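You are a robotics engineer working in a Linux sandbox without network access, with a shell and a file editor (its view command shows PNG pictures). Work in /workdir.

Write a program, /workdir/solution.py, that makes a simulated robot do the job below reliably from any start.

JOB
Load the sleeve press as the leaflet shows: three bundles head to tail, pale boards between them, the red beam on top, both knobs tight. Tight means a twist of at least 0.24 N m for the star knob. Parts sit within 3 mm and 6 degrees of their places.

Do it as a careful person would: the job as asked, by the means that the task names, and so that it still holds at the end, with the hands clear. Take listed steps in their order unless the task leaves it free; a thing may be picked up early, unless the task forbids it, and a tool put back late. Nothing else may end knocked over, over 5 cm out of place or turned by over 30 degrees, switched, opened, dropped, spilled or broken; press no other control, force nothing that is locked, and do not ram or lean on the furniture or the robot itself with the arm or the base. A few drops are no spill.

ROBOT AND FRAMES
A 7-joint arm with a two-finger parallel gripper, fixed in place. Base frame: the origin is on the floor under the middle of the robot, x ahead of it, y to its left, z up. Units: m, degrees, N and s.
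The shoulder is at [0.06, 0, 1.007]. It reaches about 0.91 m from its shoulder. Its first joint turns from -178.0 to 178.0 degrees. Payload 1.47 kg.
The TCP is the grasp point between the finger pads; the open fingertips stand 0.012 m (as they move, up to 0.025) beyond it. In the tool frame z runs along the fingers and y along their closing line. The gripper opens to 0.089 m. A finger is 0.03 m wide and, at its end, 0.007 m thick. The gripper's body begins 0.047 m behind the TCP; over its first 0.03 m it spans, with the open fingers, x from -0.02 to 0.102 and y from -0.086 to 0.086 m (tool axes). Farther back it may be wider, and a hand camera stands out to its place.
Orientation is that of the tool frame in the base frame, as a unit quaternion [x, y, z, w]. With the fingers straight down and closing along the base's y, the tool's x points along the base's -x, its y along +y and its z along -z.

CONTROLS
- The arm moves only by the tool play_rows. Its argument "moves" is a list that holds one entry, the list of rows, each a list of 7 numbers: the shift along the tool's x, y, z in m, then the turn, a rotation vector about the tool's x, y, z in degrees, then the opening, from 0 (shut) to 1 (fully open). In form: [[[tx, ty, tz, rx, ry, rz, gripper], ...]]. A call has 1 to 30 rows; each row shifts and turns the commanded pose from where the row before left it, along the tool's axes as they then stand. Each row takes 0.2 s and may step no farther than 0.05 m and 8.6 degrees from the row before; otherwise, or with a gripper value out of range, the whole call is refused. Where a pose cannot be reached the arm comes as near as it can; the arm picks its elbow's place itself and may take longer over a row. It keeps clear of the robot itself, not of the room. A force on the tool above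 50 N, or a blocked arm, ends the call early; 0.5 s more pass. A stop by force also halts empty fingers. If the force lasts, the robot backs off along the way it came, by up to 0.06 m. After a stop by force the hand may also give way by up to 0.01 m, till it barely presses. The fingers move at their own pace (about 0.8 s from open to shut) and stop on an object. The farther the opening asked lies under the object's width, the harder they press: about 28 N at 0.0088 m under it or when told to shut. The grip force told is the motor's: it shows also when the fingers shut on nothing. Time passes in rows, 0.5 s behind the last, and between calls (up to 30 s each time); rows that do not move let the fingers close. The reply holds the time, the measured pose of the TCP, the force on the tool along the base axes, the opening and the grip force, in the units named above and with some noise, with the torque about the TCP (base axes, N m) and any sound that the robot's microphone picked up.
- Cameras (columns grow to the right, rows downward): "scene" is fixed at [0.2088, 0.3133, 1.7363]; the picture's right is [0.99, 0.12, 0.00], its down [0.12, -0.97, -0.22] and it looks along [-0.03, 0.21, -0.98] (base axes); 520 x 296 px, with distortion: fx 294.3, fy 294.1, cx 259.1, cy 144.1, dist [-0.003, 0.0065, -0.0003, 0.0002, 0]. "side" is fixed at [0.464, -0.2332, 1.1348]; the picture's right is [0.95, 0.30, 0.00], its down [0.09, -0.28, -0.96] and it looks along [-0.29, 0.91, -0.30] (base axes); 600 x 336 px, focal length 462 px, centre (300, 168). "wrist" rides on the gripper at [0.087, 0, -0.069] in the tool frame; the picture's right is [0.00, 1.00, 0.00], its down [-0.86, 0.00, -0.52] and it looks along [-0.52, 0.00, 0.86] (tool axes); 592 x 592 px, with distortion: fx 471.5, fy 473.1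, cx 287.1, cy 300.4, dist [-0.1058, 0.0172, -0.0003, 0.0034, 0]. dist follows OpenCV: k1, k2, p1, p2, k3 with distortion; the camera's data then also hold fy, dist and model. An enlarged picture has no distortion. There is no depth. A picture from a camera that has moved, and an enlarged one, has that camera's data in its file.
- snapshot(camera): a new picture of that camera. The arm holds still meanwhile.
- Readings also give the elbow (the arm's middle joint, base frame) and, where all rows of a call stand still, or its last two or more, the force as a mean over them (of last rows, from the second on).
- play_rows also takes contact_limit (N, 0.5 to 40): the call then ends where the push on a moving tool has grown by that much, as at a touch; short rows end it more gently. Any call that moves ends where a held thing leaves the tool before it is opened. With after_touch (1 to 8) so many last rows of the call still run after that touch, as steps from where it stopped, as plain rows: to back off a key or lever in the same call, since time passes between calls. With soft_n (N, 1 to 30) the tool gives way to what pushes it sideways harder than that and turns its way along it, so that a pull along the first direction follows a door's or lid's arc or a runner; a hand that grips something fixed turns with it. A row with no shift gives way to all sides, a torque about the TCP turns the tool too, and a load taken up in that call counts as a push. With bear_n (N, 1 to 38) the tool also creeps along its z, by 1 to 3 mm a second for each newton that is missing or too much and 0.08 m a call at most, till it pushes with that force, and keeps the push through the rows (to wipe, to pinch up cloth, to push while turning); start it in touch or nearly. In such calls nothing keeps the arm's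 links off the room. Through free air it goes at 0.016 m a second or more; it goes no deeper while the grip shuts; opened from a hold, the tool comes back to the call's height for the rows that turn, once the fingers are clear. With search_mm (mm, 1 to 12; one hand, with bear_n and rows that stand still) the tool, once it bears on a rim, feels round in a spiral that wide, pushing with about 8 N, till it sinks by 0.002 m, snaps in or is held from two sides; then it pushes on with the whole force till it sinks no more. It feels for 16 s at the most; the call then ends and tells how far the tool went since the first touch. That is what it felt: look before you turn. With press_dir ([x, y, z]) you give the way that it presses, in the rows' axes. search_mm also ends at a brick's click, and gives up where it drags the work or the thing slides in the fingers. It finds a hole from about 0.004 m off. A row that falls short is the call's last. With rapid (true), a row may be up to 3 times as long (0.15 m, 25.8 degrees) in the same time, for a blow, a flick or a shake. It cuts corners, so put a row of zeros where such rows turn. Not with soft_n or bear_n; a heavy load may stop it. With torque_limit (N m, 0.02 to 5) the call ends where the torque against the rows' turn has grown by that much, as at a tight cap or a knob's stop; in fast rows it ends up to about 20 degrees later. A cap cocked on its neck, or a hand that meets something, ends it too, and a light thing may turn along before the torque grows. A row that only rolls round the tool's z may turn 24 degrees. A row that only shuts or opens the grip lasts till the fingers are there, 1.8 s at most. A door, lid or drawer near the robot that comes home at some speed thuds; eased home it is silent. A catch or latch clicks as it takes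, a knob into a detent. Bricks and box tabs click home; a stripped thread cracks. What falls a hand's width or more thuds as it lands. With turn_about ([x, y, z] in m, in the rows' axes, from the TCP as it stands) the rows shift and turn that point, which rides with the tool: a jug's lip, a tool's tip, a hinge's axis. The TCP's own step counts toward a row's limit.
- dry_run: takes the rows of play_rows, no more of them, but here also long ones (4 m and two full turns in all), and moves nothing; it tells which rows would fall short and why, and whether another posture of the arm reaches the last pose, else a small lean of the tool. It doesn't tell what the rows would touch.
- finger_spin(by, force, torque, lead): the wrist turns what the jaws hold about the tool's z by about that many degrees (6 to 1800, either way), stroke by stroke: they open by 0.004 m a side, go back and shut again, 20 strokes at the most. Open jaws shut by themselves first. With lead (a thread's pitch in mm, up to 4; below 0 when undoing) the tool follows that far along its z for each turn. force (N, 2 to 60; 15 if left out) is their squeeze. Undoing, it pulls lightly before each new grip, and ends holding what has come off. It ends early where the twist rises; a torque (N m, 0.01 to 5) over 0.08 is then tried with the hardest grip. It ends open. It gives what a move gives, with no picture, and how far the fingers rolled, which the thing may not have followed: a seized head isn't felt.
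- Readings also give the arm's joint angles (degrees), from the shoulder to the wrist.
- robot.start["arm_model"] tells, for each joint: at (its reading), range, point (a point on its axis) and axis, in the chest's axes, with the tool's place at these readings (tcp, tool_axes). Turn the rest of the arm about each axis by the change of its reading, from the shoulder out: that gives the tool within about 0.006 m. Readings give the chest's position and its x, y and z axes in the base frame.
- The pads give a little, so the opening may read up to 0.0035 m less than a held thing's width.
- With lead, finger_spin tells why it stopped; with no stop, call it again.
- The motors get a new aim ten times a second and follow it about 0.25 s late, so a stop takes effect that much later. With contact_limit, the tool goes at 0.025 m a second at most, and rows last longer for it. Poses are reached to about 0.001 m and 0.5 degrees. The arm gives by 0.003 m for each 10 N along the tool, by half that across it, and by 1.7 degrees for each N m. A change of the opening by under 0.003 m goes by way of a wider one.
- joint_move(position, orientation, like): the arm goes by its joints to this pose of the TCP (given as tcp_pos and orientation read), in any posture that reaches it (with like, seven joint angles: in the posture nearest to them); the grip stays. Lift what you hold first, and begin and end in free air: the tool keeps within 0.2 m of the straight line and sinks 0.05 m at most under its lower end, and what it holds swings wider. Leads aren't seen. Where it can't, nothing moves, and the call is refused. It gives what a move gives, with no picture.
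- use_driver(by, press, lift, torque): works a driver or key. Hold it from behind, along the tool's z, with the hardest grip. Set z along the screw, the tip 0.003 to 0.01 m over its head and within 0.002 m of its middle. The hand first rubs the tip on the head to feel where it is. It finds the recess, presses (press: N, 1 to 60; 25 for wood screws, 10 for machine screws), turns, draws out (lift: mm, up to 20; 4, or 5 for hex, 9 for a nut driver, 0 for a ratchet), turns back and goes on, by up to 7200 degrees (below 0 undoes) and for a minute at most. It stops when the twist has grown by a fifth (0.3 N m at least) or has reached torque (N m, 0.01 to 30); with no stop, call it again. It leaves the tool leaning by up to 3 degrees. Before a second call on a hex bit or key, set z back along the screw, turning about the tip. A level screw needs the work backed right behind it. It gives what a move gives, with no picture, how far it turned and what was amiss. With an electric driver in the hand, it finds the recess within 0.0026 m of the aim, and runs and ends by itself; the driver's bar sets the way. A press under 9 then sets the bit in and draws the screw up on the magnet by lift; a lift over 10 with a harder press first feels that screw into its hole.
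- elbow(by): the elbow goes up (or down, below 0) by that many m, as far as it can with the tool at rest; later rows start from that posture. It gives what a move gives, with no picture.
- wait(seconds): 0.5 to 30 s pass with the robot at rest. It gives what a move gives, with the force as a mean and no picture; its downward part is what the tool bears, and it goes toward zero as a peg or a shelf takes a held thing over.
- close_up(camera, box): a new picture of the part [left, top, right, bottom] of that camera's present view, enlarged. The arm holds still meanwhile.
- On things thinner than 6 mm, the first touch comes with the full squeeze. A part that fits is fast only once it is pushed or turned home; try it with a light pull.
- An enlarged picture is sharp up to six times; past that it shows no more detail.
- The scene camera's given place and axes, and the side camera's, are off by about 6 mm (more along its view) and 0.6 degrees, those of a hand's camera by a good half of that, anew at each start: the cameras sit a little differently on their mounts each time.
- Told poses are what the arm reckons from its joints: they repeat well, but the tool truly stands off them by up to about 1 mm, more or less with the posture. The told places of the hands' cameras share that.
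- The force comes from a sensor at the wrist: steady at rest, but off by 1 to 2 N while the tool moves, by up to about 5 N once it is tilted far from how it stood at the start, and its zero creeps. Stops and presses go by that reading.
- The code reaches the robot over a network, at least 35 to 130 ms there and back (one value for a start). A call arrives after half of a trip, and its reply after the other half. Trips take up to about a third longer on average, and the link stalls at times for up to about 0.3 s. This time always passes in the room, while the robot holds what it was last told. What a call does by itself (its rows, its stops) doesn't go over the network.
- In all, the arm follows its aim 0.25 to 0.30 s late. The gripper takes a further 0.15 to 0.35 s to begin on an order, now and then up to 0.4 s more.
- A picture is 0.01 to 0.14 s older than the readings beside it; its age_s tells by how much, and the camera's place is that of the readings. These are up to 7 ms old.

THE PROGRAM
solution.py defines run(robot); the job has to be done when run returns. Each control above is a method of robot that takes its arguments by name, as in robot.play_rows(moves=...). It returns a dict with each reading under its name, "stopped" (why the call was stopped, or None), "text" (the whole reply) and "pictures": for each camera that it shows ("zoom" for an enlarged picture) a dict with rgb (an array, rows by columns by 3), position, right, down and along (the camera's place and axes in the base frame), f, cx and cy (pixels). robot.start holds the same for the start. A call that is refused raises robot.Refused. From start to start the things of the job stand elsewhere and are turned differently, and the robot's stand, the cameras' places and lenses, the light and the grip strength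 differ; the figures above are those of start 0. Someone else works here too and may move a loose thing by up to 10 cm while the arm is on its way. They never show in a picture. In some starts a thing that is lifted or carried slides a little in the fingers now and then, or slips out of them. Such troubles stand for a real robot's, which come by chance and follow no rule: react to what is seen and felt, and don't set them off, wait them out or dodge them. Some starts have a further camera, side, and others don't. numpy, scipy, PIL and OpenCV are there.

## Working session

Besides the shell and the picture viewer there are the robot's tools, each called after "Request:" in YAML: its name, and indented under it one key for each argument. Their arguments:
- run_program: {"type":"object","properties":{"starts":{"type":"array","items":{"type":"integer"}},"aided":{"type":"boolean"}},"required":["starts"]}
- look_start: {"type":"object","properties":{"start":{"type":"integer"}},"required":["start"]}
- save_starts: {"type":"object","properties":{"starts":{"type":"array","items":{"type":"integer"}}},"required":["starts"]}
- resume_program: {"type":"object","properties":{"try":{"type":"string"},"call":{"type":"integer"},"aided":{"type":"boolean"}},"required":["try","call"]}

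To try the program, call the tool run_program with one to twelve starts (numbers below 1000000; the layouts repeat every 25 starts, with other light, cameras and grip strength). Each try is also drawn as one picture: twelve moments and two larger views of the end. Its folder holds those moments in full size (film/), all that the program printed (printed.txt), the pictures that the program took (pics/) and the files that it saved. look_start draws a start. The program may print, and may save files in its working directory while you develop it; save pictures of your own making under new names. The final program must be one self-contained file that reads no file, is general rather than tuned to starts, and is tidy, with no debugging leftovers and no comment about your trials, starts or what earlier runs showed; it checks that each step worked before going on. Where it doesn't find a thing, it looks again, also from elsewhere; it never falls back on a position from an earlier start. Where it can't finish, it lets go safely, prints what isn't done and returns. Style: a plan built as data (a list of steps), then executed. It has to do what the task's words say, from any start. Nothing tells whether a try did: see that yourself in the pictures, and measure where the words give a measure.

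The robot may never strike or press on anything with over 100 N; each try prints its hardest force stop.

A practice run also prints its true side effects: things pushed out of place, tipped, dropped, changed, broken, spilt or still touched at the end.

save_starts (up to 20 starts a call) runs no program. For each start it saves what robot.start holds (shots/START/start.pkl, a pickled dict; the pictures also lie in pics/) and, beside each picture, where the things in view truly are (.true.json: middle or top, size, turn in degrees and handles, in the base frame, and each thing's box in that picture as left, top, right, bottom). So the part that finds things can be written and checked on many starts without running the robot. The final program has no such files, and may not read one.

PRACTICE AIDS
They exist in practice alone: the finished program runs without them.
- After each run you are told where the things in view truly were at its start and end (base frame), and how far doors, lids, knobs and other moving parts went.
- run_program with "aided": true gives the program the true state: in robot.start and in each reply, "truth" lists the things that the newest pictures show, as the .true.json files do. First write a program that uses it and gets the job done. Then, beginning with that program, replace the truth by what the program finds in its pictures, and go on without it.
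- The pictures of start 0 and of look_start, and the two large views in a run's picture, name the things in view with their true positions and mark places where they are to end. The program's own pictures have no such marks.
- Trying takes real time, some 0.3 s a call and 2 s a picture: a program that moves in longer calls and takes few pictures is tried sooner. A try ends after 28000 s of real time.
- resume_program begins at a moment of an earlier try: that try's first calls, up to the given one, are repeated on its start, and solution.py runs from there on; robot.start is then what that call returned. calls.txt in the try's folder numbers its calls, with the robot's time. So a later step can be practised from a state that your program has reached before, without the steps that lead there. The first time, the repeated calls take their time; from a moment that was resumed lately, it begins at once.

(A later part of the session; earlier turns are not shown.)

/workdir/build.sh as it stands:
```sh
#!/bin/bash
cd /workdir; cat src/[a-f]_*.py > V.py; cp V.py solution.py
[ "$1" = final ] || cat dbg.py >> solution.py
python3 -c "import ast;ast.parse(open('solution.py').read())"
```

```bash
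cd /workdir && cat src/e_bench.py
```

```text
# ------------------------------------------------------------------------------------- bench

LEFT, RIGHT = -1, 1
SUPPLY = {BUNDLE: 3, BOARD: 2, BEAM: 1, KNOB: 2}

# The stack from the bed up, with the yaw of each part; a bundle's wide end points that way.
LAYERS = [(BUNDLE, 0), (BOARD, 0), (BUNDLE, 180), (BOARD, 0), (BUNDLE, 0), (BEAM, 0)]

# The kit in the press frame, as blocks that reach down from a top face: its middle and its size.
KIT_TOP, RAIL_TOP, TABLE_TOP, LEAFLET_Y = -0.016, -0.006, -0.028, 0.18
KIT_MIDDLE, WORKTOP = (0, -0.03, KIT_TOP), (0.82, 0.38)
FLOORS = [(KIT_MIDDLE, KIT.size), ((0, 0, TABLE_TOP), (2, 2))]
SUPPORTS = [((0, 0, 0), BED.size)] + [((x, y, RAIL_TOP), (length, 0.01)) for y in (-0.03, 0.07)
                                      for x, length in ((-0.22, 0.15), (0.175, 0.05))]
RODS = [((x, 0, ROD_HEIGHT), ROD.size) for x in (-ROD_X, ROD_X)]
LEAFLET = [((0, y + 0.02, TABLE_TOP + 1.4 * (y - 0.14)), (0.8, 0.04)) for y in np.arange(LEAFLET_Y, 0.35, 0.04)]
RAIL_SLOTS = {BOARD: (-0.177, 0.02), BEAM: (0.175, 0.02)}

# How much higher than on level ground the two ends of a fallen part may lie.
RISES = [(0.016, 0.016), (0, 0.045), (0.045, 0), (0, 0.085), (0.085, 0)]

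# Grips, the best first: the hand's tilt, the pads' offset from the part's middle towards the
# camera, and how far the fingers reach below its top. The tilt lifts the camera over the rods.
GRIPS = {BUNDLE: [(tilt, 0, depth) for depth in (0.017, 0.012) for tilt in (13, 20, 27, 35)],
         BOARD: [(tilt, offset, depth) for depth in (0.016, 0.008) for offset in (0.026, 0.014, 0.036)
                 for tilt in (20, 25, 30, 35)],
         BEAM: [(tilt, offset, 0.014) for offset in (0.025, 0.012, 0.034) for tilt in (8, 14, 22, 30)],
         KNOB: [(tilt, 0, 0.013) for tilt in (0, 1, 2, 3, 4)]}

# Further grips, which are good enough to shift a part that lies badly.
ROUGH_GRIPS = {kind: [(tilt, side * offset, depth) for offset in offsets for side in (1, -1)[:1 + bool(offset)]
                      for depth in depths for tilt in (5, 18, 32)]
               for kind, offsets, depths in ((BUNDLE, (0, 0.02, 0.04), (0.016, 0.009)),
                                             (BOARD, (0, 0.025, 0.05, 0.07), (0.008,)),
                                             (BEAM, (0, 0.02, 0.04), (0.014, 0.008)))}

# Pinches on a knob that lies badly, the firmest first: the middle of its head or stem in the tool frame.
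PINCHES = [(0, 0, 0.011), (0, 0, 0.0155), (-0.005, 0, 0.0155), (0.005, 0, 0.0155), (0.004, 0, 0.022)]


@dataclass(eq=False)
class Thing:
    kind: Kind
    pose: np.ndarray

    @property
    def tumbled(self):
        return slant_of(self.pose) > (12 if self.kind is KNOB else 35)

    @property
    def on_edge(self):
        return self.tumbled and self.kind is not KNOB

    @property
    def corners(self):
        return carry(self.pose, np.vstack(self.kind.solids))

    @property
    def spine(self):
        """Points along its middle line."""
        length, width, height = self.kind.size
        return carry(self.pose, np.linspace((width - length, 0, -height), (length - width, 0, -height), 15) / 2)

    def top(self, scale=1.0):
        """Points round and along its top face, drawn in towards the middle by the scale."""
        along = np.linspace((-0.5, 0, 0), (0.5, 0, 0), 15) * self.kind.size
        return carry(self.pose, scale * np.r_[self.kind.edges[:, :3], along])

    @property
    def blocks(self):
        """Blocks that hold it, each as the pose and the size of a top face."""
        if self.tumbled:
            box = level((0, 0, 0), yaw_of(self.pose))
            corners = carry(inverse(box), self.corners)
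            low, high = corners.min(0), corners.max(0)
            return [(box @ level((*(low + high)[:2] / 2, high[2])), high - low)]
        if self.kind is BUNDLE:
            return [(self.pose @ level((x, 0, 0)), (0.03, 0.045 + BUNDLE.taper * x))
                    for x in (0, -0.03, 0.03, -0.06, 0.06)]
        return [(self.pose, self.kind.size)]


@dataclass
class Grip:
    """A way to take a part and the place that it can be brought to that way."""
    tool: np.ndarray      # in the part's frame
    width: float
    opening: float
    place: np.ndarray


def tool_on(width, way, tilt, offset, depth):
    tip, (sin, cos) = fingertip(width), (np.sin(np.radians(tilt)), np.cos(np.radians(tilt)))
    origin = (offset - (tip - 0.006) * sin, 0, tip * cos + 0.015 * sin - depth)
    return level((0, 0, 0), way) @ frame(hand(0, tilt), origin)


def clearances(points, pose, size):
    """How far each of the points keeps from a block that reaches down from this top face."""
    local = carry(inverse(pose), points)
    return np.max(np.c_[abs(local[:, :2]) - np.array(size[:2]) / 2, local[:, 2]], 1)


def keep_off(points, blocks, margin):
    return all(clearances(points, *block).min() > margin for block in blocks)


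def is_free(tool, openings, blocks):
    """Whether the hand can come down to this pose, with each of the openings, and touch no block."""
    return all(keep_off(carry(tool, points), blocks, margin) for opening in openings
               for points, margin in zip(hand_points(round(opening, 3)), (0.001, 0.003)))


def finger_ends(tool):
    return carry(tool, [(0, side * 0.03, 0.02) for side in (-1, 1)])


def strain(tool, tilt):
    """A measure of how awkward a pose is for the arm."""
    return abs(tilt - 15) + abs(roll_of(tool)) / 10 + 300 * max(0.4 - stretch(tool), 0)


def aligned(pose, other, kind):
    """Of the poses in which the thing looks the same, the one nearest to the other."""
    turn = yaw_of(pose) - yaw_of(other)
    return pose @ level((0, 0, 0), wrap(turn, kind.period) - turn)


def overlap(a, b):
    """Whether two things would reach into each other."""
    apart, (_, width, height) = a.spine[:, None] - b.spine, np.add(a.kind.size, b.kind.size)
    return np.any((np.linalg.norm(apart[..., :2], axis=2) < width / 6) & (abs(apart[..., 2]) < height / 4))


def hides(a, b):
    return gap(a.pose, b.pose) < 0.025 and abs(a.pose[:3, 0] @ b.pose[:3, 0]) > 0.97


class Bench:
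    """What is known of the press and the parts, and how the hand can get at them."""

    def __init__(self):
        self.press = None
        self.loose = []       # the parts known to lie about
        self.stack = []       # the parts in the press, from the bed up
        self.knobs = {}       # the knobs that are on their rods, by side
        self.failures = []    # for each grip that has failed, the poses of the part and the tool

    @property
    def fitted(self):
        return [*self.stack, *self.knobs.values()]

    @property
    def missing(self):
        """The kinds of which a part isn't accounted for."""
        return [kind for kind, count in SUPPLY.items()
                if sum(thing.kind is kind for thing in self.fitted + self.loose) < count]

    @property
    def stack_height(self):
        return sum(thing.kind.size[2] for thing in self.stack)

    @property
    def next_layer(self):
        """The kind of part that goes on the stack next, and the poses that it may have there."""
        kind, yaw = LAYERS[len(self.stack)]
        return kind, [self.press @ level((0, 0, self.stack_height + kind.size[2]), turn)
                      for turn in np.arange(yaw, yaw + 360, kind.period)]

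    @property
    def shunned(self):
        """The points at which fingers have failed to take a part that still lies there."""
        return [point for pose, tool in self.failures if any(gap(pose, part.pose) < 0.01 for part in self.loose)
                for point in finger_ends(tool)]

    @property
    def intruders(self):
        """The loose parts that lie on the press or lean over it."""
        zone = [(self.press @ frame(spin("x", 180), 0.007 * UP), np.add(BED.size, 0.04))]
        return [part for part in self.loose if not keep_off(np.r_[part.top(), part.corners], zone, 0)]

    def rod_top(self, side):
        return self.press @ level((side * ROD_X, 0, ROD_HEIGHT))

    def above_stack(self, thing):
        """How far the thing's foot is above the top of the stack."""
        return thing.pose[2, 3] - thing.kind.size[2] - self.press[2, 3] - self.stack_height

    def blocks(self, fixtures, things):
        return ([(self.press @ level(top), size) for top, size in fixtures]
                + [block for thing in things for block in thing.blocks])

    def obstacles(self, but=None):
        return self.blocks(FLOORS + SUPPORTS + RODS + LEAFLET,
                           [thing for thing in self.loose + self.fitted if thing is not but])

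    def ground(self, points):
        """The height of the table, kit or stack under the points."""
        return max(pose[2, 3] for pose, size in self.blocks(FLOORS + SUPPORTS, self.stack)
                   if clearances(points * (1, 1, 0) + (pose[2, 3] - 0.01) * UP, pose, size).min() < 0)

    def lies_flat(self, thing):
        rise = thing.pose[2, 3] - thing.kind.size[2] - self.ground(thing.top(0.8))
        even = not thing.tumbled if thing.kind is KNOB else slant_of(thing.pose) < 8 and abs(thing.pose[2, 0]) < 0.05
        return abs(rise) < 0.0045 and even

    def lies_well(self, part):
        """Whether it lies flat and no grip has failed on it."""
        return self.lies_flat(part) and all(np.linalg.norm(part.spine - point, axis=1).min() > 0.04
                                            for point in self.shunned)

    def covering(self, part):
        """The loose parts that lie on top of this one."""
        return [other for other in self.loose if other is not part and not keep_off(part.top(), other.blocks, -0.003)]

    def is_handy(self, part):
        """Whether a part can be taken straight to its place. A board or beam that has come to lie
        on the stack can't, since it may hide a bundle that it has knocked aside."""
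        astray = part.kind in RAIL_SLOTS and part in self.intruders and gap(part.pose, self.press) > 0.004
        return self.lies_well(part) and not self.covering(part) and not astray

    def take_in(self, tolerance):
        """Counts a loose part as the stack's next layer if it sits in that place, and tells whether one does."""
        kind, places = self.next_layer
        for part, place in product(self.loose, places):
            if (part.kind is kind and gap(part.pose, place) < tolerance and twist(part.pose, place) < 3
                    and abs(self.above_stack(part)) < 0.004):
                self.loose.remove(part)
                self.stack.append(part)
                return True
        return False

    # ---- finding the parts in views

    def resting(self, view, thing):
        """The pose of a thing that was seen in the view; if that is nearly flat, it is taken to be so."""
        if not self.lies_flat(thing):
            return thing.pose
        top = self.ground(thing.top(0.8)) + thing.kind.size[2]
        return view.slid_to(level(thing.pose[:3, 3], yaw_of(thing.pose)), top)

    def guesses(self, views, kind):
        """Rough poses for a part, each with its view: as if it lay on the kit or the stack,
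        then on other parts, then leaning."""
        on_stack, tried = carry(self.press, (0, 0, self.stack_height + kind.size[2])), []
        for view in views:
            eye, along = view.pose[:3, 3], view.pose[:3, 2]
            on_kit = eye + along * (self.press[2, 3] + KIT_TOP + 0.006 + kind.size[2] - eye[2]) / along[2]
            found = candidates(view, kind, on_kit, 0.24, SUPPLY[kind] + 1) + candidates(view, kind, on_stack, 0.1, 1)
            for guess in found:
                tried.append((view, guess))
                yield view, guess
        for rises, (view, guess) in product([] if kind is KNOB else RISES, tried):
            yield view, view.leant(guess, kind.size[0], rises)

    def is_new(self, thing):
        """Whether a missing part can lie so: over the worktop, and not in a known part."""
        middle = thing.spine.mean(0)
        return (thing.kind in self.missing and clearances([middle - UP], self.press @ level(KIT_MIDDLE), WORKTOP) < 0
                and middle[2] > self.ground(middle[None]) - 0.005
                and not any(overlap(thing, other) for other in self.fitted + self.loose))

    def is_likely(self, thing, match, views):
        """Whether a fit to a border can be believed: a knob must stand upright, and a leaning part fit well."""
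        if thing.kind is KNOB:
            return self.lies_flat(thing) and evenness(views, thing.pose) > 0.8
        return self.lies_flat(thing) or match > 0.7 and not thing.tumbled

    def list_parts(self, views):
        """Notes the loose parts whose borders show in the views. Poor fits and leaning parts count
        only where no better one does, and not if they would hide a part that is in plain view."""
        self.loose, doubtful = [], []
        for kind in self.missing:
            for view, guess in self.guesses(views, kind):
                if self.is_new(Thing(kind, guess)):
                    sighting = fit(views, kind, guess, FALLEN, (16, 12, 6, 3, 3))
                    thing = Thing(kind, sighting.pose)
                    if sighting.sure and self.is_likely(thing, sighting.match, views):
                        thing.pose = self.resting(view, thing)
                        if sighting.match > 0.85 and self.lies_flat(thing) and self.is_new(thing):
                            self.loose.append(thing)
                        doubtful.append((sighting.merit, thing))
                if kind not in self.missing:
                    break
        for _, thing in sorted(doubtful, key=lambda option: -option[0]):
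            if self.is_new(thing) and not any(hides(thing, other) for other in self.loose):
                self.loose.append(thing)

    def remainder(self, view):
        middle = self.press @ level(KIT_MIDDLE)
        bodies = [carry(self.press @ level(top), slab(*size[:2], top[2] - KIT_TOP)) for top, size in SUPPORTS + RODS]
        bodies += [carry(thing.pose, solid) for thing in self.fitted + self.loose for solid in thing.kind.solids]
        return Remainder(view, carry(middle, KIT.edges[:, :3]),
                         carry(middle, oblong(*WORKTOP, GREY, z=TABLE_TOP - KIT_TOP)[:, :3]), bodies)

    def odd_spots(self, views):
        """The points on the kit or table where the views agree that something unknown lies, the clearest first."""
        x, y = np.meshgrid(*(np.arange(-side / 2, side / 2, 0.004) for side in WORKTOP))
        points = carry(self.press @ level(KIT_MIDDLE), np.c_[x.ravel(), y.ravel(), np.full(x.size, 0.008)])
        votes = np.array([self.remainder(view).at(points) for view in views])
        score = cv2.blur((votes.sum(0) / (abs(votes).sum(0) + 1)).reshape(x.shape), (5, 5)).ravel()
        spots = []
        while len(spots) < 3 and score.max() > 0.3:
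            spot = points[score.argmax()]
            spots.append(np.r_[spot[:2], self.ground(spot[None])])
            score[np.linalg.norm(points - spot, axis=1) < 0.04] = 0
        return spots

    # ---- planning

    def entry_rise(self, kind, place):
        """How far above its place a part is lined up: just over the rods if it goes onto them."""
        if kind in (BOARD, BEAM) and gap(place, self.press) < 0.01:
            return self.press[2, 3] + ROD_HEIGHT + 0.005 + kind.size[2] - place[2, 3]
        return 0.004 if kind is KNOB else 0.012

    def can_take(self, tool, openings, blocks):
        return (reachable(tool) and reachable(shifted(tool, 0.03 * UP)) and is_free(tool, openings, blocks)
                and all(np.linalg.norm(finger_ends(tool) - point, axis=1).min() > 0.012 for point in self.shunned))

    def plan_grip(self, part, places, shapes=None):
        """The best grip that takes the part to one of the places, or None."""
        kind, blocks = part.kind, self.obstacles(but=part)
        for (tilt, offset, depth), spare in product(shapes or GRIPS[kind], (0.016, 0.009)):
            options = []
            for way in range(0, 360, 15 if kind is KNOB else 180):
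                width = kind.width + kind.taper * (-offset if way else offset)
                tool, openings = tool_on(width, way, tilt, offset, depth), (width, width + spare)
                take = part.pose @ tool
                for place in places if self.can_take(take, openings, blocks) else []:
                    if kind is KNOB:
                        place = place @ level((0, 0, 0), bearing(place @ tool) - heading_of(place @ tool))
                    put = place @ tool
                    if reachable(put) and reachable(shifted(put, self.entry_rise(kind, place) * UP)):
                        cost = abs(roll_of(take)) + 3 * abs(wrap(heading_of(put) - yaw_of(self.press) - 170))
                        options.append((cost, Grip(tool, *openings, place)))
            for _, grip in sorted(options, key=lambda option: option[0]):
                if is_free(grip.place @ grip.tool, (grip.width, grip.opening), blocks):
                    return grip
        return None

    def rests(self, part):
        """Free places for the part: on its rails, else the nearest ones at the front of the kit."""
        kind, blocks = part.kind, self.obstacles(but=part)
        height = kind.size[2]
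        places = sorted((self.press @ level((x, y, KIT_TOP + height))
                         for x, y in product(np.arange(-0.22, 0.23, 0.02), (-0.115, -0.14, -0.165))),
                        key=lambda place: gap(place, part.pose))
        if kind in RAIL_SLOTS:
            places.insert(0, self.press @ level((*RAIL_SLOTS[kind], RAIL_TOP + height), 90))
        for room in (0.02, 0.012):
            for place, way in product(places, (0, 180)):
                rest = Thing(kind, place @ level((0, 0, 0), way))
                if keep_off(rest.top() + (room + 0.001 - height) * UP, blocks, room):
                    yield rest.pose

    def plan_righting(self, knob):
        """A pinch on a knob, and a free place where the hand, tilted otherwise, leaves it more nearly
        upright; or None. Let go at a slant, a knob tips to the nearest of its steady ways of lying.
        A pinch that isn't square to the head serves only to get the knob out of a tight spot."""
        blocks, openings, tilts = self.obstacles(but=knob), (KNOB.width, KNOB.width + 0.02), range(-30, 61, 15)
        head, stem = carry(knob.pose, [(0, 0, -0.0065), (0, 0, -0.017)])
        spot = next(self.rests(knob), knob.pose)[:3, 3] + (0.004 - KNOB.size[2]) * UP
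        options = []
        for aim, way, tilt, (rank, pinch) in product((head, stem), range(0, 360, 30), tilts, enumerate(PINCHES)):
            axes = hand(yaw_of(knob.pose) + way, tilt)
            take = frame(axes, aim - axes @ pinch)
            if self.can_take(take, openings, blocks):
                tool = inverse(knob.pose) @ take
                square = aim is head and abs(tool[2, 1]) < 0.1
                for turn, new_tilt in product((-90, -45, 0, 45, 90), tilts if square else [tilt]):
                    place = standing(KNOB, hand(bearing(level(spot)) + turn, new_tilt) @ tool[:3, :3].T, spot)
                    turns_left = np.searchsorted((24, 68, 108), slant_of(place)) if square else 4
                    effort = 15 * rank + 1.5 * slant_of(place) + strain(take, tilt) + strain(place @ tool, new_tilt)
                    options.append(((turns_left, effort), Grip(tool, *openings, place)))
        for _, grip in sorted(options, key=lambda option: option[0]):
            put = grip.place @ grip.tool
            if reachable(put) and is_free(put, openings, blocks):
                return grip
        return None

    def plan_shift(self, part):
        """A grip that takes a badly lying part to where it lies better, or None."""
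        if part.kind is KNOB:
            return self.plan_righting(part)
        if part.tumbled:
            return None
        rests = (rest for rest in self.rests(part) if gap(rest, part.pose) > 0.005)
        shapes = (GRIPS[part.kind] if self.lies_flat(part) else []) + ROUGH_GRIPS[part.kind]
        for places in (islice(rests, 2), islice(rests, 16)):
            if grip := self.plan_grip(part, list(places), shapes):
                return grip
        return None

    def strokes(self, part):
        """The level shifts that are open to the part, or tip it off its edge; first those that give most room."""
        foot, kit = part.corners[:, 2].min(), self.press @ level(KIT_MIDDLE)
        outline = part.top() * (1, 1, 0) + foot * UP
        walls = [(pose, size) for pose, size in self.obstacles(but=part)
                 if pose[2, 3] > foot + (0.02 if part.on_edge else 0.004)]

        def room(shift):
            apart = [np.min([clearances(outline + shift * share, *wall) for wall in walls], 0)
                     for share in np.linspace(0, 1, 7)]
            jam = max(min(apart[0].min(), 0) - np.min(apart), 0)
            overhang = np.maximum(clearances(outline + shift - UP, kit, KIT.size), 0)
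            from_press = gap(shifted(part.pose, shift), self.press) - np.linalg.norm(shift) / 2
            return np.mean(np.minimum(apart[-1], 0.045) - 5 * overhang) - 5 * jam + from_press / 20

        ways, lengths = ((90, 270), [0.06]) if part.on_edge else (range(0, 360, 45), (0.04, 0.08, 0.14))
        shifts = [length * spin("z", yaw_of(part.pose) + way)[:, 0] for way, length in product(ways, lengths)]
        return sorted((shift for shift in shifts if room(shift) > room(0 * UP) - 0.005), key=room, reverse=True)

    def plan_push(self, part):
        """A pose with the shut fingers beside the part, and the stroke to make from there; or None."""
        blocks, top = self.obstacles(but=part), part.corners[:, 2].max()
        depth = min(part.kind.size[2] - 0.003, 0.013)
        for stroke, point, tilt, way in product(self.strokes(part), part.spine[[7, 4, 10, 1, 13]], (0, 15, 30),
                                                range(0, 360, 90)):
            start = level((*point[:2], top), yaw_of(part.pose)) @ tool_on(0, way, tilt, 0, depth)
            while not is_free(start, [0], part.blocks):
                start = shifted(start, -0.003 * stroke / np.linalg.norm(stroke))
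            start = shifted(start, -0.003 * stroke / np.linalg.norm(stroke))
            if all(self.can_take(shifted(start, stroke * share), [0], blocks) for share in np.linspace(0, 1, 5)):
                return start, stroke
        return None
```

```bash
cd /workdir && sed -n 1,270p src/f_job.py
```

```text
# --------------------------------------------------------------------------------------- job

TABLE_GUESS = 0.74        # where the search for the kit begins; the bed's height is then felt
TIGHT = 0.24              # N m
ATTEMPTS = 10

# Views: the x and y looked at, the hand's heading and tilt, and the distance.
FRONT_VIEW = (0, 0, 90, 28, 0.36)
OVERVIEWS = [(-0.17, -0.03, 90, 28, 0.40), (0.17, -0.03, 90, 28, 0.40)]
OUTER_VIEWS = [(0.33, -0.05, 90, 20, 0.36), (0, -0.16, 90, 20, 0.36), (-0.32, -0.08, 90, 28, 0.36),
               (0, 0.09, 180, 20, 0.32)]
BED_VIEWS = [(0, 0, 45, 28, 0.28), (0, 0, 135, 20, 0.28), (0, 0, 220, 15, 0.27)]

# Shifts along x and y and turns with which a part that has met a rod's tip is tried anew.
TRIALS = [(0, 0, 0), (0, 0, 0), (0.001, 0, 0), (-0.001, 0, 0), (0, 0.001, 0), (0, -0.001, 0),
          (0, 0, 0.6), (0, 0, -0.6)]


def facing_robot(pose):
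    """The level pose whose y points away from the robot."""
    away = bearing(pose) - 90
    return level(pose[:3, 3], away + wrap(yaw_of(pose) - away, 180))


class Job(Bench):
    """The bench with the arm that works at it."""

    def __init__(self, robot):
        super().__init__()
        self.arm = Arm(robot)
        self.mount = np.eye(4)
        self.held = None      # the part in the fingers, with its pose in the tool frame
        self.taken_from = None
        self.knob_grips = {}  # the tool's pose in the frame of each knob that is on a rod
        self.surveys = 0

    @property
    def travel_height(self):
        """The height at which the hand, and what hangs from it, passes over everything."""
        tops = [self.rod_top(LEFT)[2, 3]] + [thing.corners[:, 2].max() for thing in self.fitted + self.loose]
        hang = -(self.held.corners @ self.arm.aim[2, :3]).min() if self.held else 0
        return max(tops) + max(0.046, hang + 0.012)

    def travel(self, goal):
        if self.held is None:
            self.arm.unwind(self.travel_height)
        self.arm.travel(goal, self.travel_height)

    # ---- looking

    def look(self):
        view = View(self.arm.picture("wrist"), self.mount)
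        view.hide_fingers(self.arm.pose, self.arm.width)
        return view

    def face(self, x, y, heading, tilt, distance):
        self.arm.opening = FULL_OPENING
        self.travel(aimed_at(carry(self.press, (x, y, 0)), yaw_of(self.press) + heading, tilt, distance))

    def look_from(self, *view):
        self.face(*view)
        return self.look()

    def find_press(self):
        """Finds the bed roughly: the kit board from the scene camera, then the bed from the wrist."""
        for swing in (0, -50, 100):
            if swing:
                pivot = level(SHOULDER)
                self.arm.move(pivot @ level((0, 0, 0), swing) @ inverse(pivot) @ self.arm.pose)
            scene = View(self.arm.picture("scene"))
            for kit in candidates(scene, KIT, np.r_[SHOULDER[:2], TABLE_GUESS + KIT.size[2]], 0.85, 2):
                self.press = facing_robot(kit) @ level((0, 0.03, -KIT_TOP))
                beds = detect(self.look_from(*FRONT_VIEW), BED, self.press[:3, 3], 0.12)
                if beds:
                    self.press = facing_robot(beds[0].pose)
                    return
        raise Setback("the press wasn't found")

    def feel_bed(self):
        """Takes the bed's height from a touch with the shut fingers."""
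        arm = self.arm
        arm.opening = 0
        touch = self.press @ tool_on(0, 180, 20, 0.01, 0)
        self.travel(shifted(touch, 0.02 * UP))
        if not arm.feel(shifted(touch, -0.02 * UP), 3):
            raise Setback("the bed wasn't felt")
        self.press = at_height(self.press, carry(arm.pose, (-0.015, 0, fingertip(0)))[2])
        arm.move(shifted(arm.aim, 0.02 * UP))

    def bed_border(self, view):
        return [find_edges(view, BED, aligned(bed.pose, self.press, BED), 2)
                for bed in detect(view, BED, self.press[:3, 3], 0.03)[:1]]

    def rod_borders(self, side):
        """Looks straight down on a rod's tip, with the hand standing as it does over a held board."""
        top, axes = self.rod_top(side), hand(yaw_of(self.press) + 180, 20)
        self.travel(frame(axes, top[:3, 3] + 0.14 * UP - axes @ CAMERA))
        view = self.look()
        tips = candidates(view, ROD, top[:3, 3], 0.007, 1)
        if not tips:
            raise Setback("a rod's tip wasn't seen")
        tip = find_edges(view, ROD, level(tips[0][:3, 3], yaw_of(top)), 1.5)
        tip.points = carry(inverse(self.press) @ top, tip.points)
        return [tip] * 4 + [find_edges(view, BED, fit([view], BED, self.press).pose, 2)]

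    def measure_press(self):
        """Fits the camera's mount and the press to views of the bed, then of the rods as well."""
        views = [self.look_from(*view) for view in OVERVIEWS + BED_VIEWS]
        borders = sum(map(self.bed_border, views), [])
        if len(borders) < 3:
            raise Setback("the bed wasn't seen well")
        self.mount, self.press, _ = calibrate(borders, self.press)
        borders += self.rod_borders(LEFT) + self.rod_borders(RIGHT)
        self.mount, self.press, miss = calibrate(borders, self.press)
        if miss > 1.5:
            raise Setback("the views of the press disagree")

    def survey(self):
        """Finds the loose parts anew, each time from other sides. A bundle on top of the stack is
        looked at too, since a falling part may have knocked it aside."""
        turn = (0, 25, -25)[self.surveys % 3]
        self.surveys += 1
        views = [self.look_from(x, y, heading + turn, *rest) for x, y, heading, *rest in OVERVIEWS + OUTER_VIEWS]
        top = self.stack.pop() if self.stack and self.stack[-1].kind is BUNDLE else None
        self.list_parts(views)
        if top and not self.take_in(0.002):
            if self.covering(top) and all(part.kind is not BUNDLE for part in self.intruders):
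                self.stack.append(top)
        for spot in self.odd_spots(views):
            if self.missing and all(gap(level(spot), part.pose) > 0.03 for part in self.loose):
                self.inspect(spot, views)

    def inspect(self, spot, views):
        """Looks at a spot from three more sides, and notes the missing part whose silhouette shows there."""
        x, y, _ = carry(inverse(self.press), spot)
        views = views + [self.look_from(x, y, heading, -10, 0.28) for heading in (15, 165, 240)]
        remainders = [self.remainder(view) for view in views]
        fits = [(*fit_silhouette(remainders, kind, spot), kind) for kind in self.missing]
        self.loose += [Thing(kind, pose) for _, share, pose, kind in sorted(fits, key=lambda found: -found[0])
                       if share > 0.6 and self.is_new(Thing(kind, pose))][:1]

    def take_stock(self):
        for _ in range(2):
            if self.missing:
                self.survey()

    def follow(self, thing):
        """Measures a part anew in a wrist picture, and returns how far it was off."""
        view = self.look()
        sighting = fit([view], thing.kind, thing.pose)
        if sighting.match < 0.75:
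            sighting = max([sighting, *detect(view, thing.kind, thing.pose[:3, 3], 0.03)],
                           key=lambda s: s.match)
        if not sighting.sure or thing.kind is KNOB and evenness([view], sighting.pose) < 0.5:
            raise Setback(f"the {thing.kind.name} isn't seen as it was")
        pose = aligned(self.resting(view, Thing(thing.kind, sighting.pose)), thing.pose, thing.kind)
        outline = thing.kind.edges[:, :3]
        off = np.linalg.norm(carry(pose, outline) - carry(thing.pose, outline), axis=1).max()
        thing.pose = pose
        return off

    def measure_held(self):
        """Measures how the part sits in the fingers, and returns where it is."""
        kind, view = self.held.kind, self.look()
        if abs(self.arm.width - kind.width) > 0.006:
            raise Setback(f"the {kind.name} isn't between the fingers")
        guess = self.arm.pose @ self.held.pose
        sighting = fit([view], kind, guess, HELD)
        for pitch in (0, -6, 6):
            if sighting.match < 0.7:
                slid = max((fit([view], kind, guess @ nudge((x, 0, 0, 0, pitch, 0)), HELD)
                            for x in np.arange(-0.012, 0.013, 0.003)), key=lambda s: s.match)
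                sighting = slid if slid.match > sighting.match + 0.15 else sighting
        if sighting.match < 0.5:
            raise Setback(f"the {kind.name} can't be made out in the fingers")
        pose = sighting.pose
        if kind is KNOB and abs(pose[2, 3] - guess[2, 3]) < 0.004:      # too small to tell its distance
            pose = view.slid_to(pose, guess[2, 3])
        self.held.pose = inverse(self.arm.pose) @ pose
        return pose

    # ---- handling

    def pick(self, part, plan):
        """Takes the part with the grip that plan gives for it, and returns that grip's place. A part
        that lies well is watched on the way down, and the grip is planned anew as it is seen better."""
        arm, watch, listed = self.arm, self.lies_well(part), part.pose
        grip = plan(part)
        try:
            for rise in (0.10, 0.035):
                self.hover(part, grip, rise)
                if watch and self.follow(part) > 0.001:
                    grip = plan(part) or grip
            self.close_on(part, grip, watch)
        except Setback:
            self.failures.append((listed, part.pose @ grip.tool))
            raise
        self.failures = []
        self.loose.remove(part)
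        self.held, self.taken_from = Thing(part.kind, inverse(grip.tool)), part.pose
        arm.move(shifted(arm.aim, 0.012 * UP), 0.004)
        return grip.place

    def hover(self, part, grip, rise):
        arm, take = self.arm, part.pose @ grip.tool
        above = drawn_in(shifted(take, rise * way_out(take)))
        arm.opening = grip.opening
        if gap(above, arm.pose) < 0.04 and twist(above, arm.pose) < 16:
            arm.approach(above)
        else:
            self.travel(above)

    def close_on(self, part, grip, watch):
        """Lowers the fingers round the part and shuts them."""
        arm, name, take = self.arm, part.kind.name, part.pose @ grip.tool
        self.hover(part, grip, 0.03)
        if arm.feel(take, 5) and arm.pose[2, 3] > take[2, 3] + 0.003:
            raise Setback(f"the fingers met something beside the {name}")
        if watch and (self.follow(part) > 0.005 or not self.lies_flat(part)):
            raise Setback(f"the {name} doesn't lie as it did")
        arm.grip(0)
        if abs(arm.width - grip.width) > (0.006 if watch else 0.018):
            arm.grip(grip.opening)
            raise Setback(f"the fingers missed the {name}")

    def tool_for(self, place):
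        """The tool pose that brings the held part to the place; a knob is only shifted."""
        if self.held.kind is not KNOB:
            return place @ inverse(self.held.pose)
        return shifted(self.arm.aim, place[:3, 3] - (self.arm.aim @ self.held.pose)[:3, 3])

    def is_at(self, pose, place, tolerance):
        """Whether the held part's ends, or a knob's middle, are within tolerance of the place."""
        turn = 0 if self.held.kind is KNOB else np.radians(twist(pose, place))
        return gap(pose, place) < tolerance and turn * ROD_X < 1.5 * tolerance

    def bring_over(self, place):
        self.travel(at_height(place @ inverse(self.held.pose), self.travel_height))
        self.measure_held()

    def line_up(self, place, rise):
        """Holds the part that far over the place, allowing for how it sits in the fingers."""
        kind, over = self.held.kind, shifted(place, rise * UP)
        for tolerance in (0.0007, 0.0007, 0.001, 0.0015):
            if not is_free(self.tool_for(place), [kind.width + 0.004], self.obstacles()):
                raise Setback(f"the {kind.name} has slid too far in the fingers")
            if kind is KNOB and slant_of(self.arm.pose @ self.held.pose) > 6:
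                raise Setback("the knob sits askew in the fingers")
            self.arm.settle(self.tool_for(over))
            if self.is_at(self.measure_held(), over, tolerance):
                return
        raise Setback(f"the {kind.name} can't be lined up")

    def lower(self, place):
        """Lowers the held part till it bears on something, and returns how far it is above the place."""
        arm = self.arm
        arm.feel(at_height(arm.aim, self.tool_for(place)[2, 3] - 0.004), 4)
        return (arm.pose @ self.held.pose)[2, 3] - place[2, 3]

    def seat(self, place):
        """Brings the held part down to its place on the stack, over the rods if it has holes."""
        kind = self.held.kind
        entry = self.entry_rise(kind, place)
        for x, y, yaw in TRIALS:
            self.line_up(place @ level((x, y, 0), yaw), entry)
            short = self.lower(place)
            for _ in range(3):
                if 0.003 < short < entry - 0.011:      # on the rods, and only rubbing
                    short = self.lower(place)
```

```bash
cd /workdir && sed -n 270,520p src/f_job.py; cat dbg.py
```

```text
                    short = self.lower(place)
            if short <= 0.003:
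                break
            self.arm.move(shifted(self.arm.aim, (entry - short) * UP), 0.005)
            self.measure_held()
        else:
            raise Setback(f"the {kind.name} stops {short * 1000:.0f} mm above its place")
        for _ in range(3):
            if self.is_at(self.measure_held(), place, 0.0009):
                return
            self.arm.move(shifted(self.arm.aim, 0.003 * UP))
            self.arm.settle(self.tool_for(shifted(place, 0.003 * UP)))
            self.lower(place)

    def let_go(self):
        """Opens the fingers, draws them up, and returns the part as it was left."""
        arm = self.arm
        part = Thing(self.held.kind, arm.pose @ self.held.pose)
        self.held = None
        arm.grip(arm.width + 0.014)
        arm.move(shifted(arm.aim, 0.03 * UP), 0.01)
        return part

    def lay_down(self, place):
        """Carries the held part to a place on the kit, only just lifted if the way is clear."""
        arm, put, blocks = self.arm, place @ inverse(self.held.pose), self.obstacles()
        height = min(max(arm.aim[2, 3], put[2, 3]) + 0.04, self.travel_height)
        load = np.vstack([self.held.top(), self.held.corners, *hand_points(round(arm.width, 3))])
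        way = path(at_height(arm.aim, height), at_height(put, height), 0.02)
        if is_cramped(way) or not all(keep_off(carry(pose, load), blocks, 0.015) for pose in way):
            height = self.travel_height
        arm.travel(shifted(put, 0.025 * UP), height)
        self.lower(place)
        return self.let_go()

    def push(self, part):
        """Gently pushes a part aside that leaves no room for the fingers."""
        arm, plan = self.arm, self.plan_push(part)
        if plan is None:
            raise Setback(f"there is no way to get at the {part.kind.name}")
        start, stroke = plan
        arm.opening = 0
        self.travel(shifted(start, 0.03 * UP))
        self.loose.remove(part)
        if arm.feel(start, 4):
            self.failures.append((part.pose, start))
        else:
            arm.feel(shifted(start, stroke), 6)
            arm.approach(shifted(arm.aim, -0.004 * stroke / np.linalg.norm(stroke)))
        arm.move(shifted(arm.aim, 0.03 * UP), 0.01)

    def make_way(self, parts):
        """Shifts one of the parts. Unless it lay well beside the press, all is looked at anew."""
        layers, part = len(self.stack), next(filter(self.plan_shift, parts), None)
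        if part is None:
            self.push(parts[0])
        elif self.lies_well(part) and not self.intruders:
            self.loose.append(self.lay_down(self.pick(part, self.plan_shift)))
        else:
            self.lay_down(self.pick(part, self.plan_shift))
        self.take_stock()
        if len(self.stack) < layers:
            raise Setback("the top bundle has been knocked aside")

    def fetch(self, kind, places):
        """Takes a loose part of that kind for one of the places, and returns that place. What lies on
        the press goes first, and parts that lie badly, or on top of those wanted, are shifted."""
        plan = partial(self.plan_grip, places=places)
        for _ in range(5):
            intruders = self.intruders
            parts = sorted(intruders or [part for part in self.loose if part.kind is kind], key=self.precedence)
            if not parts:
                raise Setback(f"no {kind.name} was found")
            for part in parts if len(intruders) < 2 else []:
                if part.kind is kind and self.is_handy(part) and plan(part):
                    return self.pick(part, plan)
            self.make_way([top for part in parts for top in self.covering(part) or [part]])
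        raise Setback(f"no {kind.name} can be gripped")

    def precedence(self, part):
        """Bundles are taken from left to right, other parts from the press outwards."""
        x = carry(inverse(self.press), part.pose[:3, 3])[0]
        return x if part.kind is BUNDLE else abs(x)

    def free_hand(self):
        """Lays down what the fingers hold and raises the hand. The loose parts may now be anywhere."""
        arm = self.arm
        arm.do("wait", seconds=0.5)
        if self.held and arm.width > 0.015:
            tool, blocks = inverse(self.held.pose), self.obstacles()
            rests = (rest for rest in self.rests(Thing(self.held.kind, self.taken_from))
                     if reachable(rest @ tool) and is_free(rest @ tool, [arm.width + 0.014], blocks))
            self.lay_down(next(rests, self.taken_from))
        self.held = None
        if self.press is not None and arm.pose[2, 3] < self.travel_height - 0.03:
            arm.move(shifted(arm.aim, 0.03 * way_out(arm.aim)), 0.01)
            arm.rise_to(self.travel_height)
        self.loose = []

    # ---- the steps

    def add_layer(self):
        """Lays the next part on the stack, and sees that it sits in its place."""
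        kind, places = self.next_layer
        for tolerance in (0.0014, 0.0014, 0.0018, 0.0022, 0.0025) if kind is BUNDLE else [0.0025] * 4:
            if self.take_in(tolerance):
                return
            place = self.fetch(kind, places)
            if gap(self.taken_from, place) < 0.01 and twist(self.taken_from, place) < 8:
                self.measure_held()
            else:
                self.bring_over(place)
            self.seat(place)
            self.loose.append(self.let_go())
            self.arm.rise_to(self.travel_height)
            self.follow(self.loose[-1])
        raise Setback(f"the {kind.name} doesn't stay in its place")

    def stack_up(self, layers):
        """Builds the stack up to that many layers."""
        self.take_stock()
        while len(self.stack) < layers:
            self.add_layer()

    def set_knob(self, side):
        """Slips a knob over a rod's tip, down to where the thread begins."""
        arm = self.arm
        self.take_stock()
        place = self.fetch(KNOB, [shifted(self.rod_top(side), KNOB.size[2] * UP)])
        grip = inverse(self.held.pose)
        self.bring_over(place)
        for search in ({}, {"search_mm": 4}, {"search_mm": 4}, {"search_mm": 6}):
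            self.line_up(place, self.entry_rise(KNOB, place))
            self.lower(place)
            arm.play([arm.aim] * 8, bear_n=8, **search)
            knob = self.measure_held()
            if place[2, 3] - knob[2, 3] > 0.6 * PLAIN_TIP and gap(knob, place) < 0.007:
                self.knobs[side], self.knob_grips[side] = Thing(KNOB, shifted(place, -PLAIN_TIP * UP)), grip
                self.held = None
                return
            arm.move(shifted(arm.aim, 0.012 * UP), 0.005)
            self.measure_held()
        raise Setback("the knob doesn't go onto the rod")

    def reach_knob(self, side):
        """Brings the fingers round a knob that is on its rod, unless they are there already."""
        arm, tool = self.arm, self.knobs[side].pose @ self.knob_grips[side]
        arm.opening = KNOB.width + 0.016
        if np.linalg.norm((tool - arm.pose)[:3, 3]) > 0.014:
            self.travel(shifted(tool, 0.025 * UP))
            if arm.feel(tool, 5):
                raise Setback("the fingers met something beside the knob")
        elif gap(tool, arm.pose) > 0.0025:
            arm.grip(arm.opening)
            arm.settle(frame(arm.aim[:3, :3], tool[:3, 3]))

    def turn_knob(self, side, angle, **limits):
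        """Turns a knob down by about the angle, and returns why it stopped short, if it did."""
        knob = self.knobs[side]
        stopped = self.arm.do("finger_spin", by=float(min(angle, 1800)), lead=PITCH * 1000, **limits)
        descent = self.arm.reply["fingers rolled"] / 360 * PITCH
        knob.pose = shifted(knob.pose, -min(descent, self.above_stack(knob)) * UP)
        return stopped

    def leave_knob(self, side):
        """Draws the open fingers up, and sees that the knob is as far down as it was turned."""
        arm, knob = self.arm, self.knobs[side]
        arm.move(shifted(arm.aim, 0.025 * UP), 0.01)
        seen = detect(self.look(), KNOB, knob.pose[:3, 3], 0.005)
        if not seen:
            raise Setback("the knob isn't seen on its rod")
        if seen[0].pose[2, 3] > knob.pose[2, 3] + 0.0045:
            knob.pose = at_height(knob.pose, seen[0].pose[2, 3])
            raise Setback("the knob hasn't gone down its rod")

    def run_down(self, side):
        """Turns a knob down to just above the beam, so that the beam stays level till both are on."""
        self.reach_knob(side)
        for _ in range(4):
            angle = 360 * (self.above_stack(self.knobs[side]) - 0.0007) / PITCH
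            if angle < 40 or self.turn_knob(side, angle):
                break
        self.leave_knob(side)

    def tighten(self, side, torque):
        """Turns a knob till it resists with the torque or, if the fingers slip first, is surely tight."""
        self.reach_knob(side)
        reached = 0
        for _ in range(3):
            if reached < torque:
                stopped = self.turn_knob(side, 720, torque=torque)
                slipped = re.search(r"about ([\d.]+) N m", stopped)
                reached = torque if "asked for" in stopped else float(slipped[1]) if slipped else reached
        self.leave_knob(side)
        if reached < TIGHT + 0.02:
            raise Setback("the knob doesn't come tight")


PLAN = [
    ("find the press", Job.find_press),
    ("feel the bed's height", Job.feel_bed),
    ("measure the press", Job.measure_press),
    ("lay the first bundle, wide end to the right", Job.stack_up, 1),
    ("lay the first board", Job.stack_up, 2),
    ("lay the second bundle, wide end to the left", Job.stack_up, 3),
    ("lay the second board", Job.stack_up, 4),
    ("lay the third bundle, wide end to the right", Job.stack_up, 5),
    ("lay the red beam", Job.stack_up, 6),
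    ("set a knob on the left rod", Job.set_knob, LEFT),
    ("run the left knob down", Job.run_down, LEFT),
    ("set a knob on the right rod", Job.set_knob, RIGHT),
    ("run the right knob down", Job.run_down, RIGHT),
    ("tighten the right knob", Job.tighten, RIGHT, 0.33),
    ("tighten the left knob", Job.tighten, LEFT, 0.33),
    ("check that the right knob is still tight", Job.tighten, RIGHT, 0.29),
    ("check that the left knob is still tight", Job.tighten, LEFT, 0.29),
    ("take the hand away", Job.face, *FRONT_VIEW),
]


def carry_out(job, name, action, *arguments):
    """Does one step, with new tries after setbacks, and tells whether it worked."""
    for attempt in range(ATTEMPTS):
        try:
            if attempt:
                job.free_hand()
            action(job, *arguments)
            return True
        except Setback as setback:
            print(f"{name}: {setback}")
    return False


def run(robot):
    job = Job(robot)
    for number, step in enumerate(PLAN):
        if not carry_out(job, *step):
            carry_out(job, "let go", Job.free_hand)
            print("Not done:", "; ".join(name for name, *_ in PLAN[number:]))
            return
    print("The press is loaded and both knobs are tight.")


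# ---- dev hooks
import time as _t, sys as _sys, pickle as _pk
_FN=[0]
_LOG=open('dbg.txt','w',buffering=1); _J=[None]
def _p(*a): print(*a,file=_LOG)
def _f(pose):
    j=_J[0]
    if j is not None and j.press is not None: pose=inverse(j.press)@pose
    e=Rotation.from_matrix(pose[:3,:3]).as_euler('ZYX',degrees=True)
    return '[%.1f %.1f %.1f | %.1f p%.1f r%.1f]'%(*pose[:3,3]*1000,*e)
def _ft(pose):
    j=_J[0]
    if j is not None and j.press is not None: pose=inverse(j.press)@pose
    return '[%.1f %.1f %.1f | h%.1f t%.1f]'%(*pose[:3,3]*1000,heading_of(pose),np.degrees(np.arcsin(pose[2,0])))
_init=Job.__init__
def _i(self,robot): _init(self,robot); _J[0]=self
Job.__init__=_i
_do=Arm.do; _N=[0]
_STD=('clock','tcp_pos','orientation','contact_force','wrist_torque','grip_width','finger_force','joint angles','elbow','chest position','chest axes','mean force','stops so far',"joints allow a turn about the tool's z of",'truth')
def _d(self,control,**k):
    try: return _do(self,control,**k)
    finally:
        _N[0]+=1; r=self.reply
        ex=' / '.join(l for l in r['text'].split('\n') if l.split(':')[0] not in _STD)
        f=_sys._getframe(1); names=[]
        while f and len(names)<4: names.append(f.f_code.co_name); f=f.f_back
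        names=[n for n in names if n not in('play','_w','<listcomp>')]
        kk={a:(round(float(b),2) if isinstance(b,float) else b) for a,b in k.items() if a not in('moves','position','orientation','like')}
        ex=ex.replace('the force on the tool changed by as much as was asked; the commanded pose now lies on the row\'s line, as far along as the tool got','TOUCH')
        if control!='snapshot':
            _p(f"  {_N[0]} t{r['clock']:.0f} {'<'.join(names[:3])} {len(k['moves'][0]) if 'moves' in k else control} {kk or ''} {_ft(self.pose)} w{r['grip_width']*1000:.1f} F{r['contact_force']} J{np.round(r['joint angles']).astype(int).tolist()} S{stretch(self.pose):.3f} {ex[:260]}")
Arm.do=_d
_pic=Arm.picture
def _pc(self,cam):
    r=_pic(self,cam); _N[0]+=1
    d=(inverse(self.pose)@View(r).told)[:3,3]*1000
    _p(f"  {_N[0]} snapshot {cam} {d.round(1) if cam=='wrist' else ''}"); return r
Arm.picture=_pc
def _wrap(name,show):
    f=getattr(Job,name)
    def _w(self,*a,**k):
        r=f(self,*a,**k); _p('>',name,show(self,r,*a)); return r
    setattr(Job,name,_w)
    for i,s in enumerate(PLAN):
        if s[1] is f: PLAN[i]=(s[0],_w,*s[2:])
_wrap('measure_press',lambda s,r:f"press {(s.press[:3,3]*1000).round(1)} {yaw_of(s.press):.2f} mount {(s.mount[:3,3]*1000).round(1)} {Rotation.from_matrix(s.mount[:3,:3]).as_rotvec(degrees=True).round(2)}")
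_wrap('list_parts',lambda s,r,v:' '.join(t.kind.name+_f(t.pose) for t in s.loose))
_wrap('follow',lambda s,r,t:f"{t.kind.name} {_f(t.pose)} off {r*1000:.1f}")
_wrap('measure_held',lambda s,r:f"{s.held.kind.name} {_f(s.arm.pose@s.held.pose)} in hand {(s.held.pose[:3,3]*1000).round(1)}")
_wrap('lower',lambda s,r,p:f"short {r*1000:.1f} {_f(s.arm.pose@s.held.pose)}")
_wrap('leave_knob',lambda s,r,side:f"{_f(s.knobs[side].pose)} above {s.above_stack(s.knobs[side])*1000:.1f}")
_wrap('turn_knob',lambda s,r,side,a:f"{side} by {a:.0f} -> {r} above {s.above_stack(s.knobs[side])*1000:.1f}")
_wrap('plan_shift',lambda s,r,p:f"{p.kind.name} "+(f"take {_ft(p.pose@r.tool)} off {r.tool[0,3]*1000:.0f} open {(r.opening-r.width)*1000:.0f} put {_ft(r.place@r.tool)} slant {slant_of(r.place):.0f}" if r else 'None'))
_wrap('plan_push',lambda s,r,p:f"{p.kind.name} "+(f"touch {_ft(r[0])} pull {(r[1]@s.press[:3,:3]*1000).round()}" if r else 'None'))
_fs=fit_silhouette
def fit_silhouette(rem,kind,spot):
    r=_fs(rem,kind,spot); _p(f"    silhouette {kind.name} {_f(r[2])} cover {r[0]:.0f} share {r[1]:.2f}"); return r
_fit=fit
def fit(views,kind,guess,*a,**k):
    view=views[0]; r=_fit(views,kind,guess,*a,**k); n=_sys._getframe(1).f_code.co_name
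    if len(views)>1: return r
    if n not in('detect','<listcomp>','<genexpr>') or (n!='<genexpr>' and kind is KNOB and 'leave_knob' in (_sys._getframe(2).f_code.co_name,_sys._getframe(3).f_code.co_name)):
        j=_J[0]; _FN[0]+=1
        _p(f"    fit#{_FN[0]} {n} {kind.name} {_f(r.pose)} {r.seen:.2f}/{r.match:.2f}")
        with open('fits.pkl','ab') as f: _pk.dump(dict(i=_FN[0],n=n,told=view.told,mount=view.mount,kind=kind.name,guess=guess,a=a,pose=r.pose,tool=j.arm.pose,w=j.arm.width,press=j.press),f)
    return r
_co=carry_out
def carry_out(job,name,*a):
    _p('=====',name); return _co(job,name,*a)
_print=print
def print(*a,**k):
    _print(*a,**k)
    if 'file' not in k: _print('!!!',*a,file=_LOG)
```

```bash
cd /workdir && ./build.sh && awk 'length>120' V.py | head; cp -r src src_bak7; cat sm.py
```

```text
"""compact summary of run folders: python3 sm.py 025"""
import sys,glob,re
for d in sorted(glob.glob('runs/'+sys.argv[1]+'*')):
    L=open(d+'/dbg.txt').read().split('\n'); print('##',d)
    placed=[]; step=''
    for i,l in enumerate(L):
        if l.startswith('====='): step=l[6:]
        if l.startswith('> follow') and i+1<len(L) and L[i+1].startswith('=====') :
            m=re.search(r'\[(\S+) (\S+) (\S+) \| (\S+)',l); placed.append(f"({m[1]},{m[2]},{m[3]}|{m[4]})")
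    print(' placed',*placed)
    print(' short',*[l.split()[3] for l in L if l.startswith('> lower')])
    sp=[]
    for l in L:
        if 'finger_spin' in l:
            r=re.search(r'rolled: (\S+)',l); st='A' if 'asked for' in l else (re.search(r'about (\S+)',l) or [0,'S' if 'stopped' in l else ''])[1]
            sp.append(f"{'L' if '[-' in l.split('}')[1][:3] else 'R'}{float(r[1]):.0f}{':'+st if st else ''}" if r else l[:200])
    print(' spins',*sp)
    print(' knob z',*[re.search(r'\[\S+ \S+ (\S+)',L[i-1])[1] for i,l in enumerate(L) if l.startswith('> leave_knob') and '[' in L[i-1]],'| unwinds',sum('joint_move' in l for l in L),'| settles',sum('settle' in l for l in L),'| min match',min(float(l.rsplit('/',1)[1]) for l in L if 'fit#' in l))
    for i,l in enumerate(L):
        if l.startswith('!!!') and 'loaded' not in l: print(' line',i+1,l)
```

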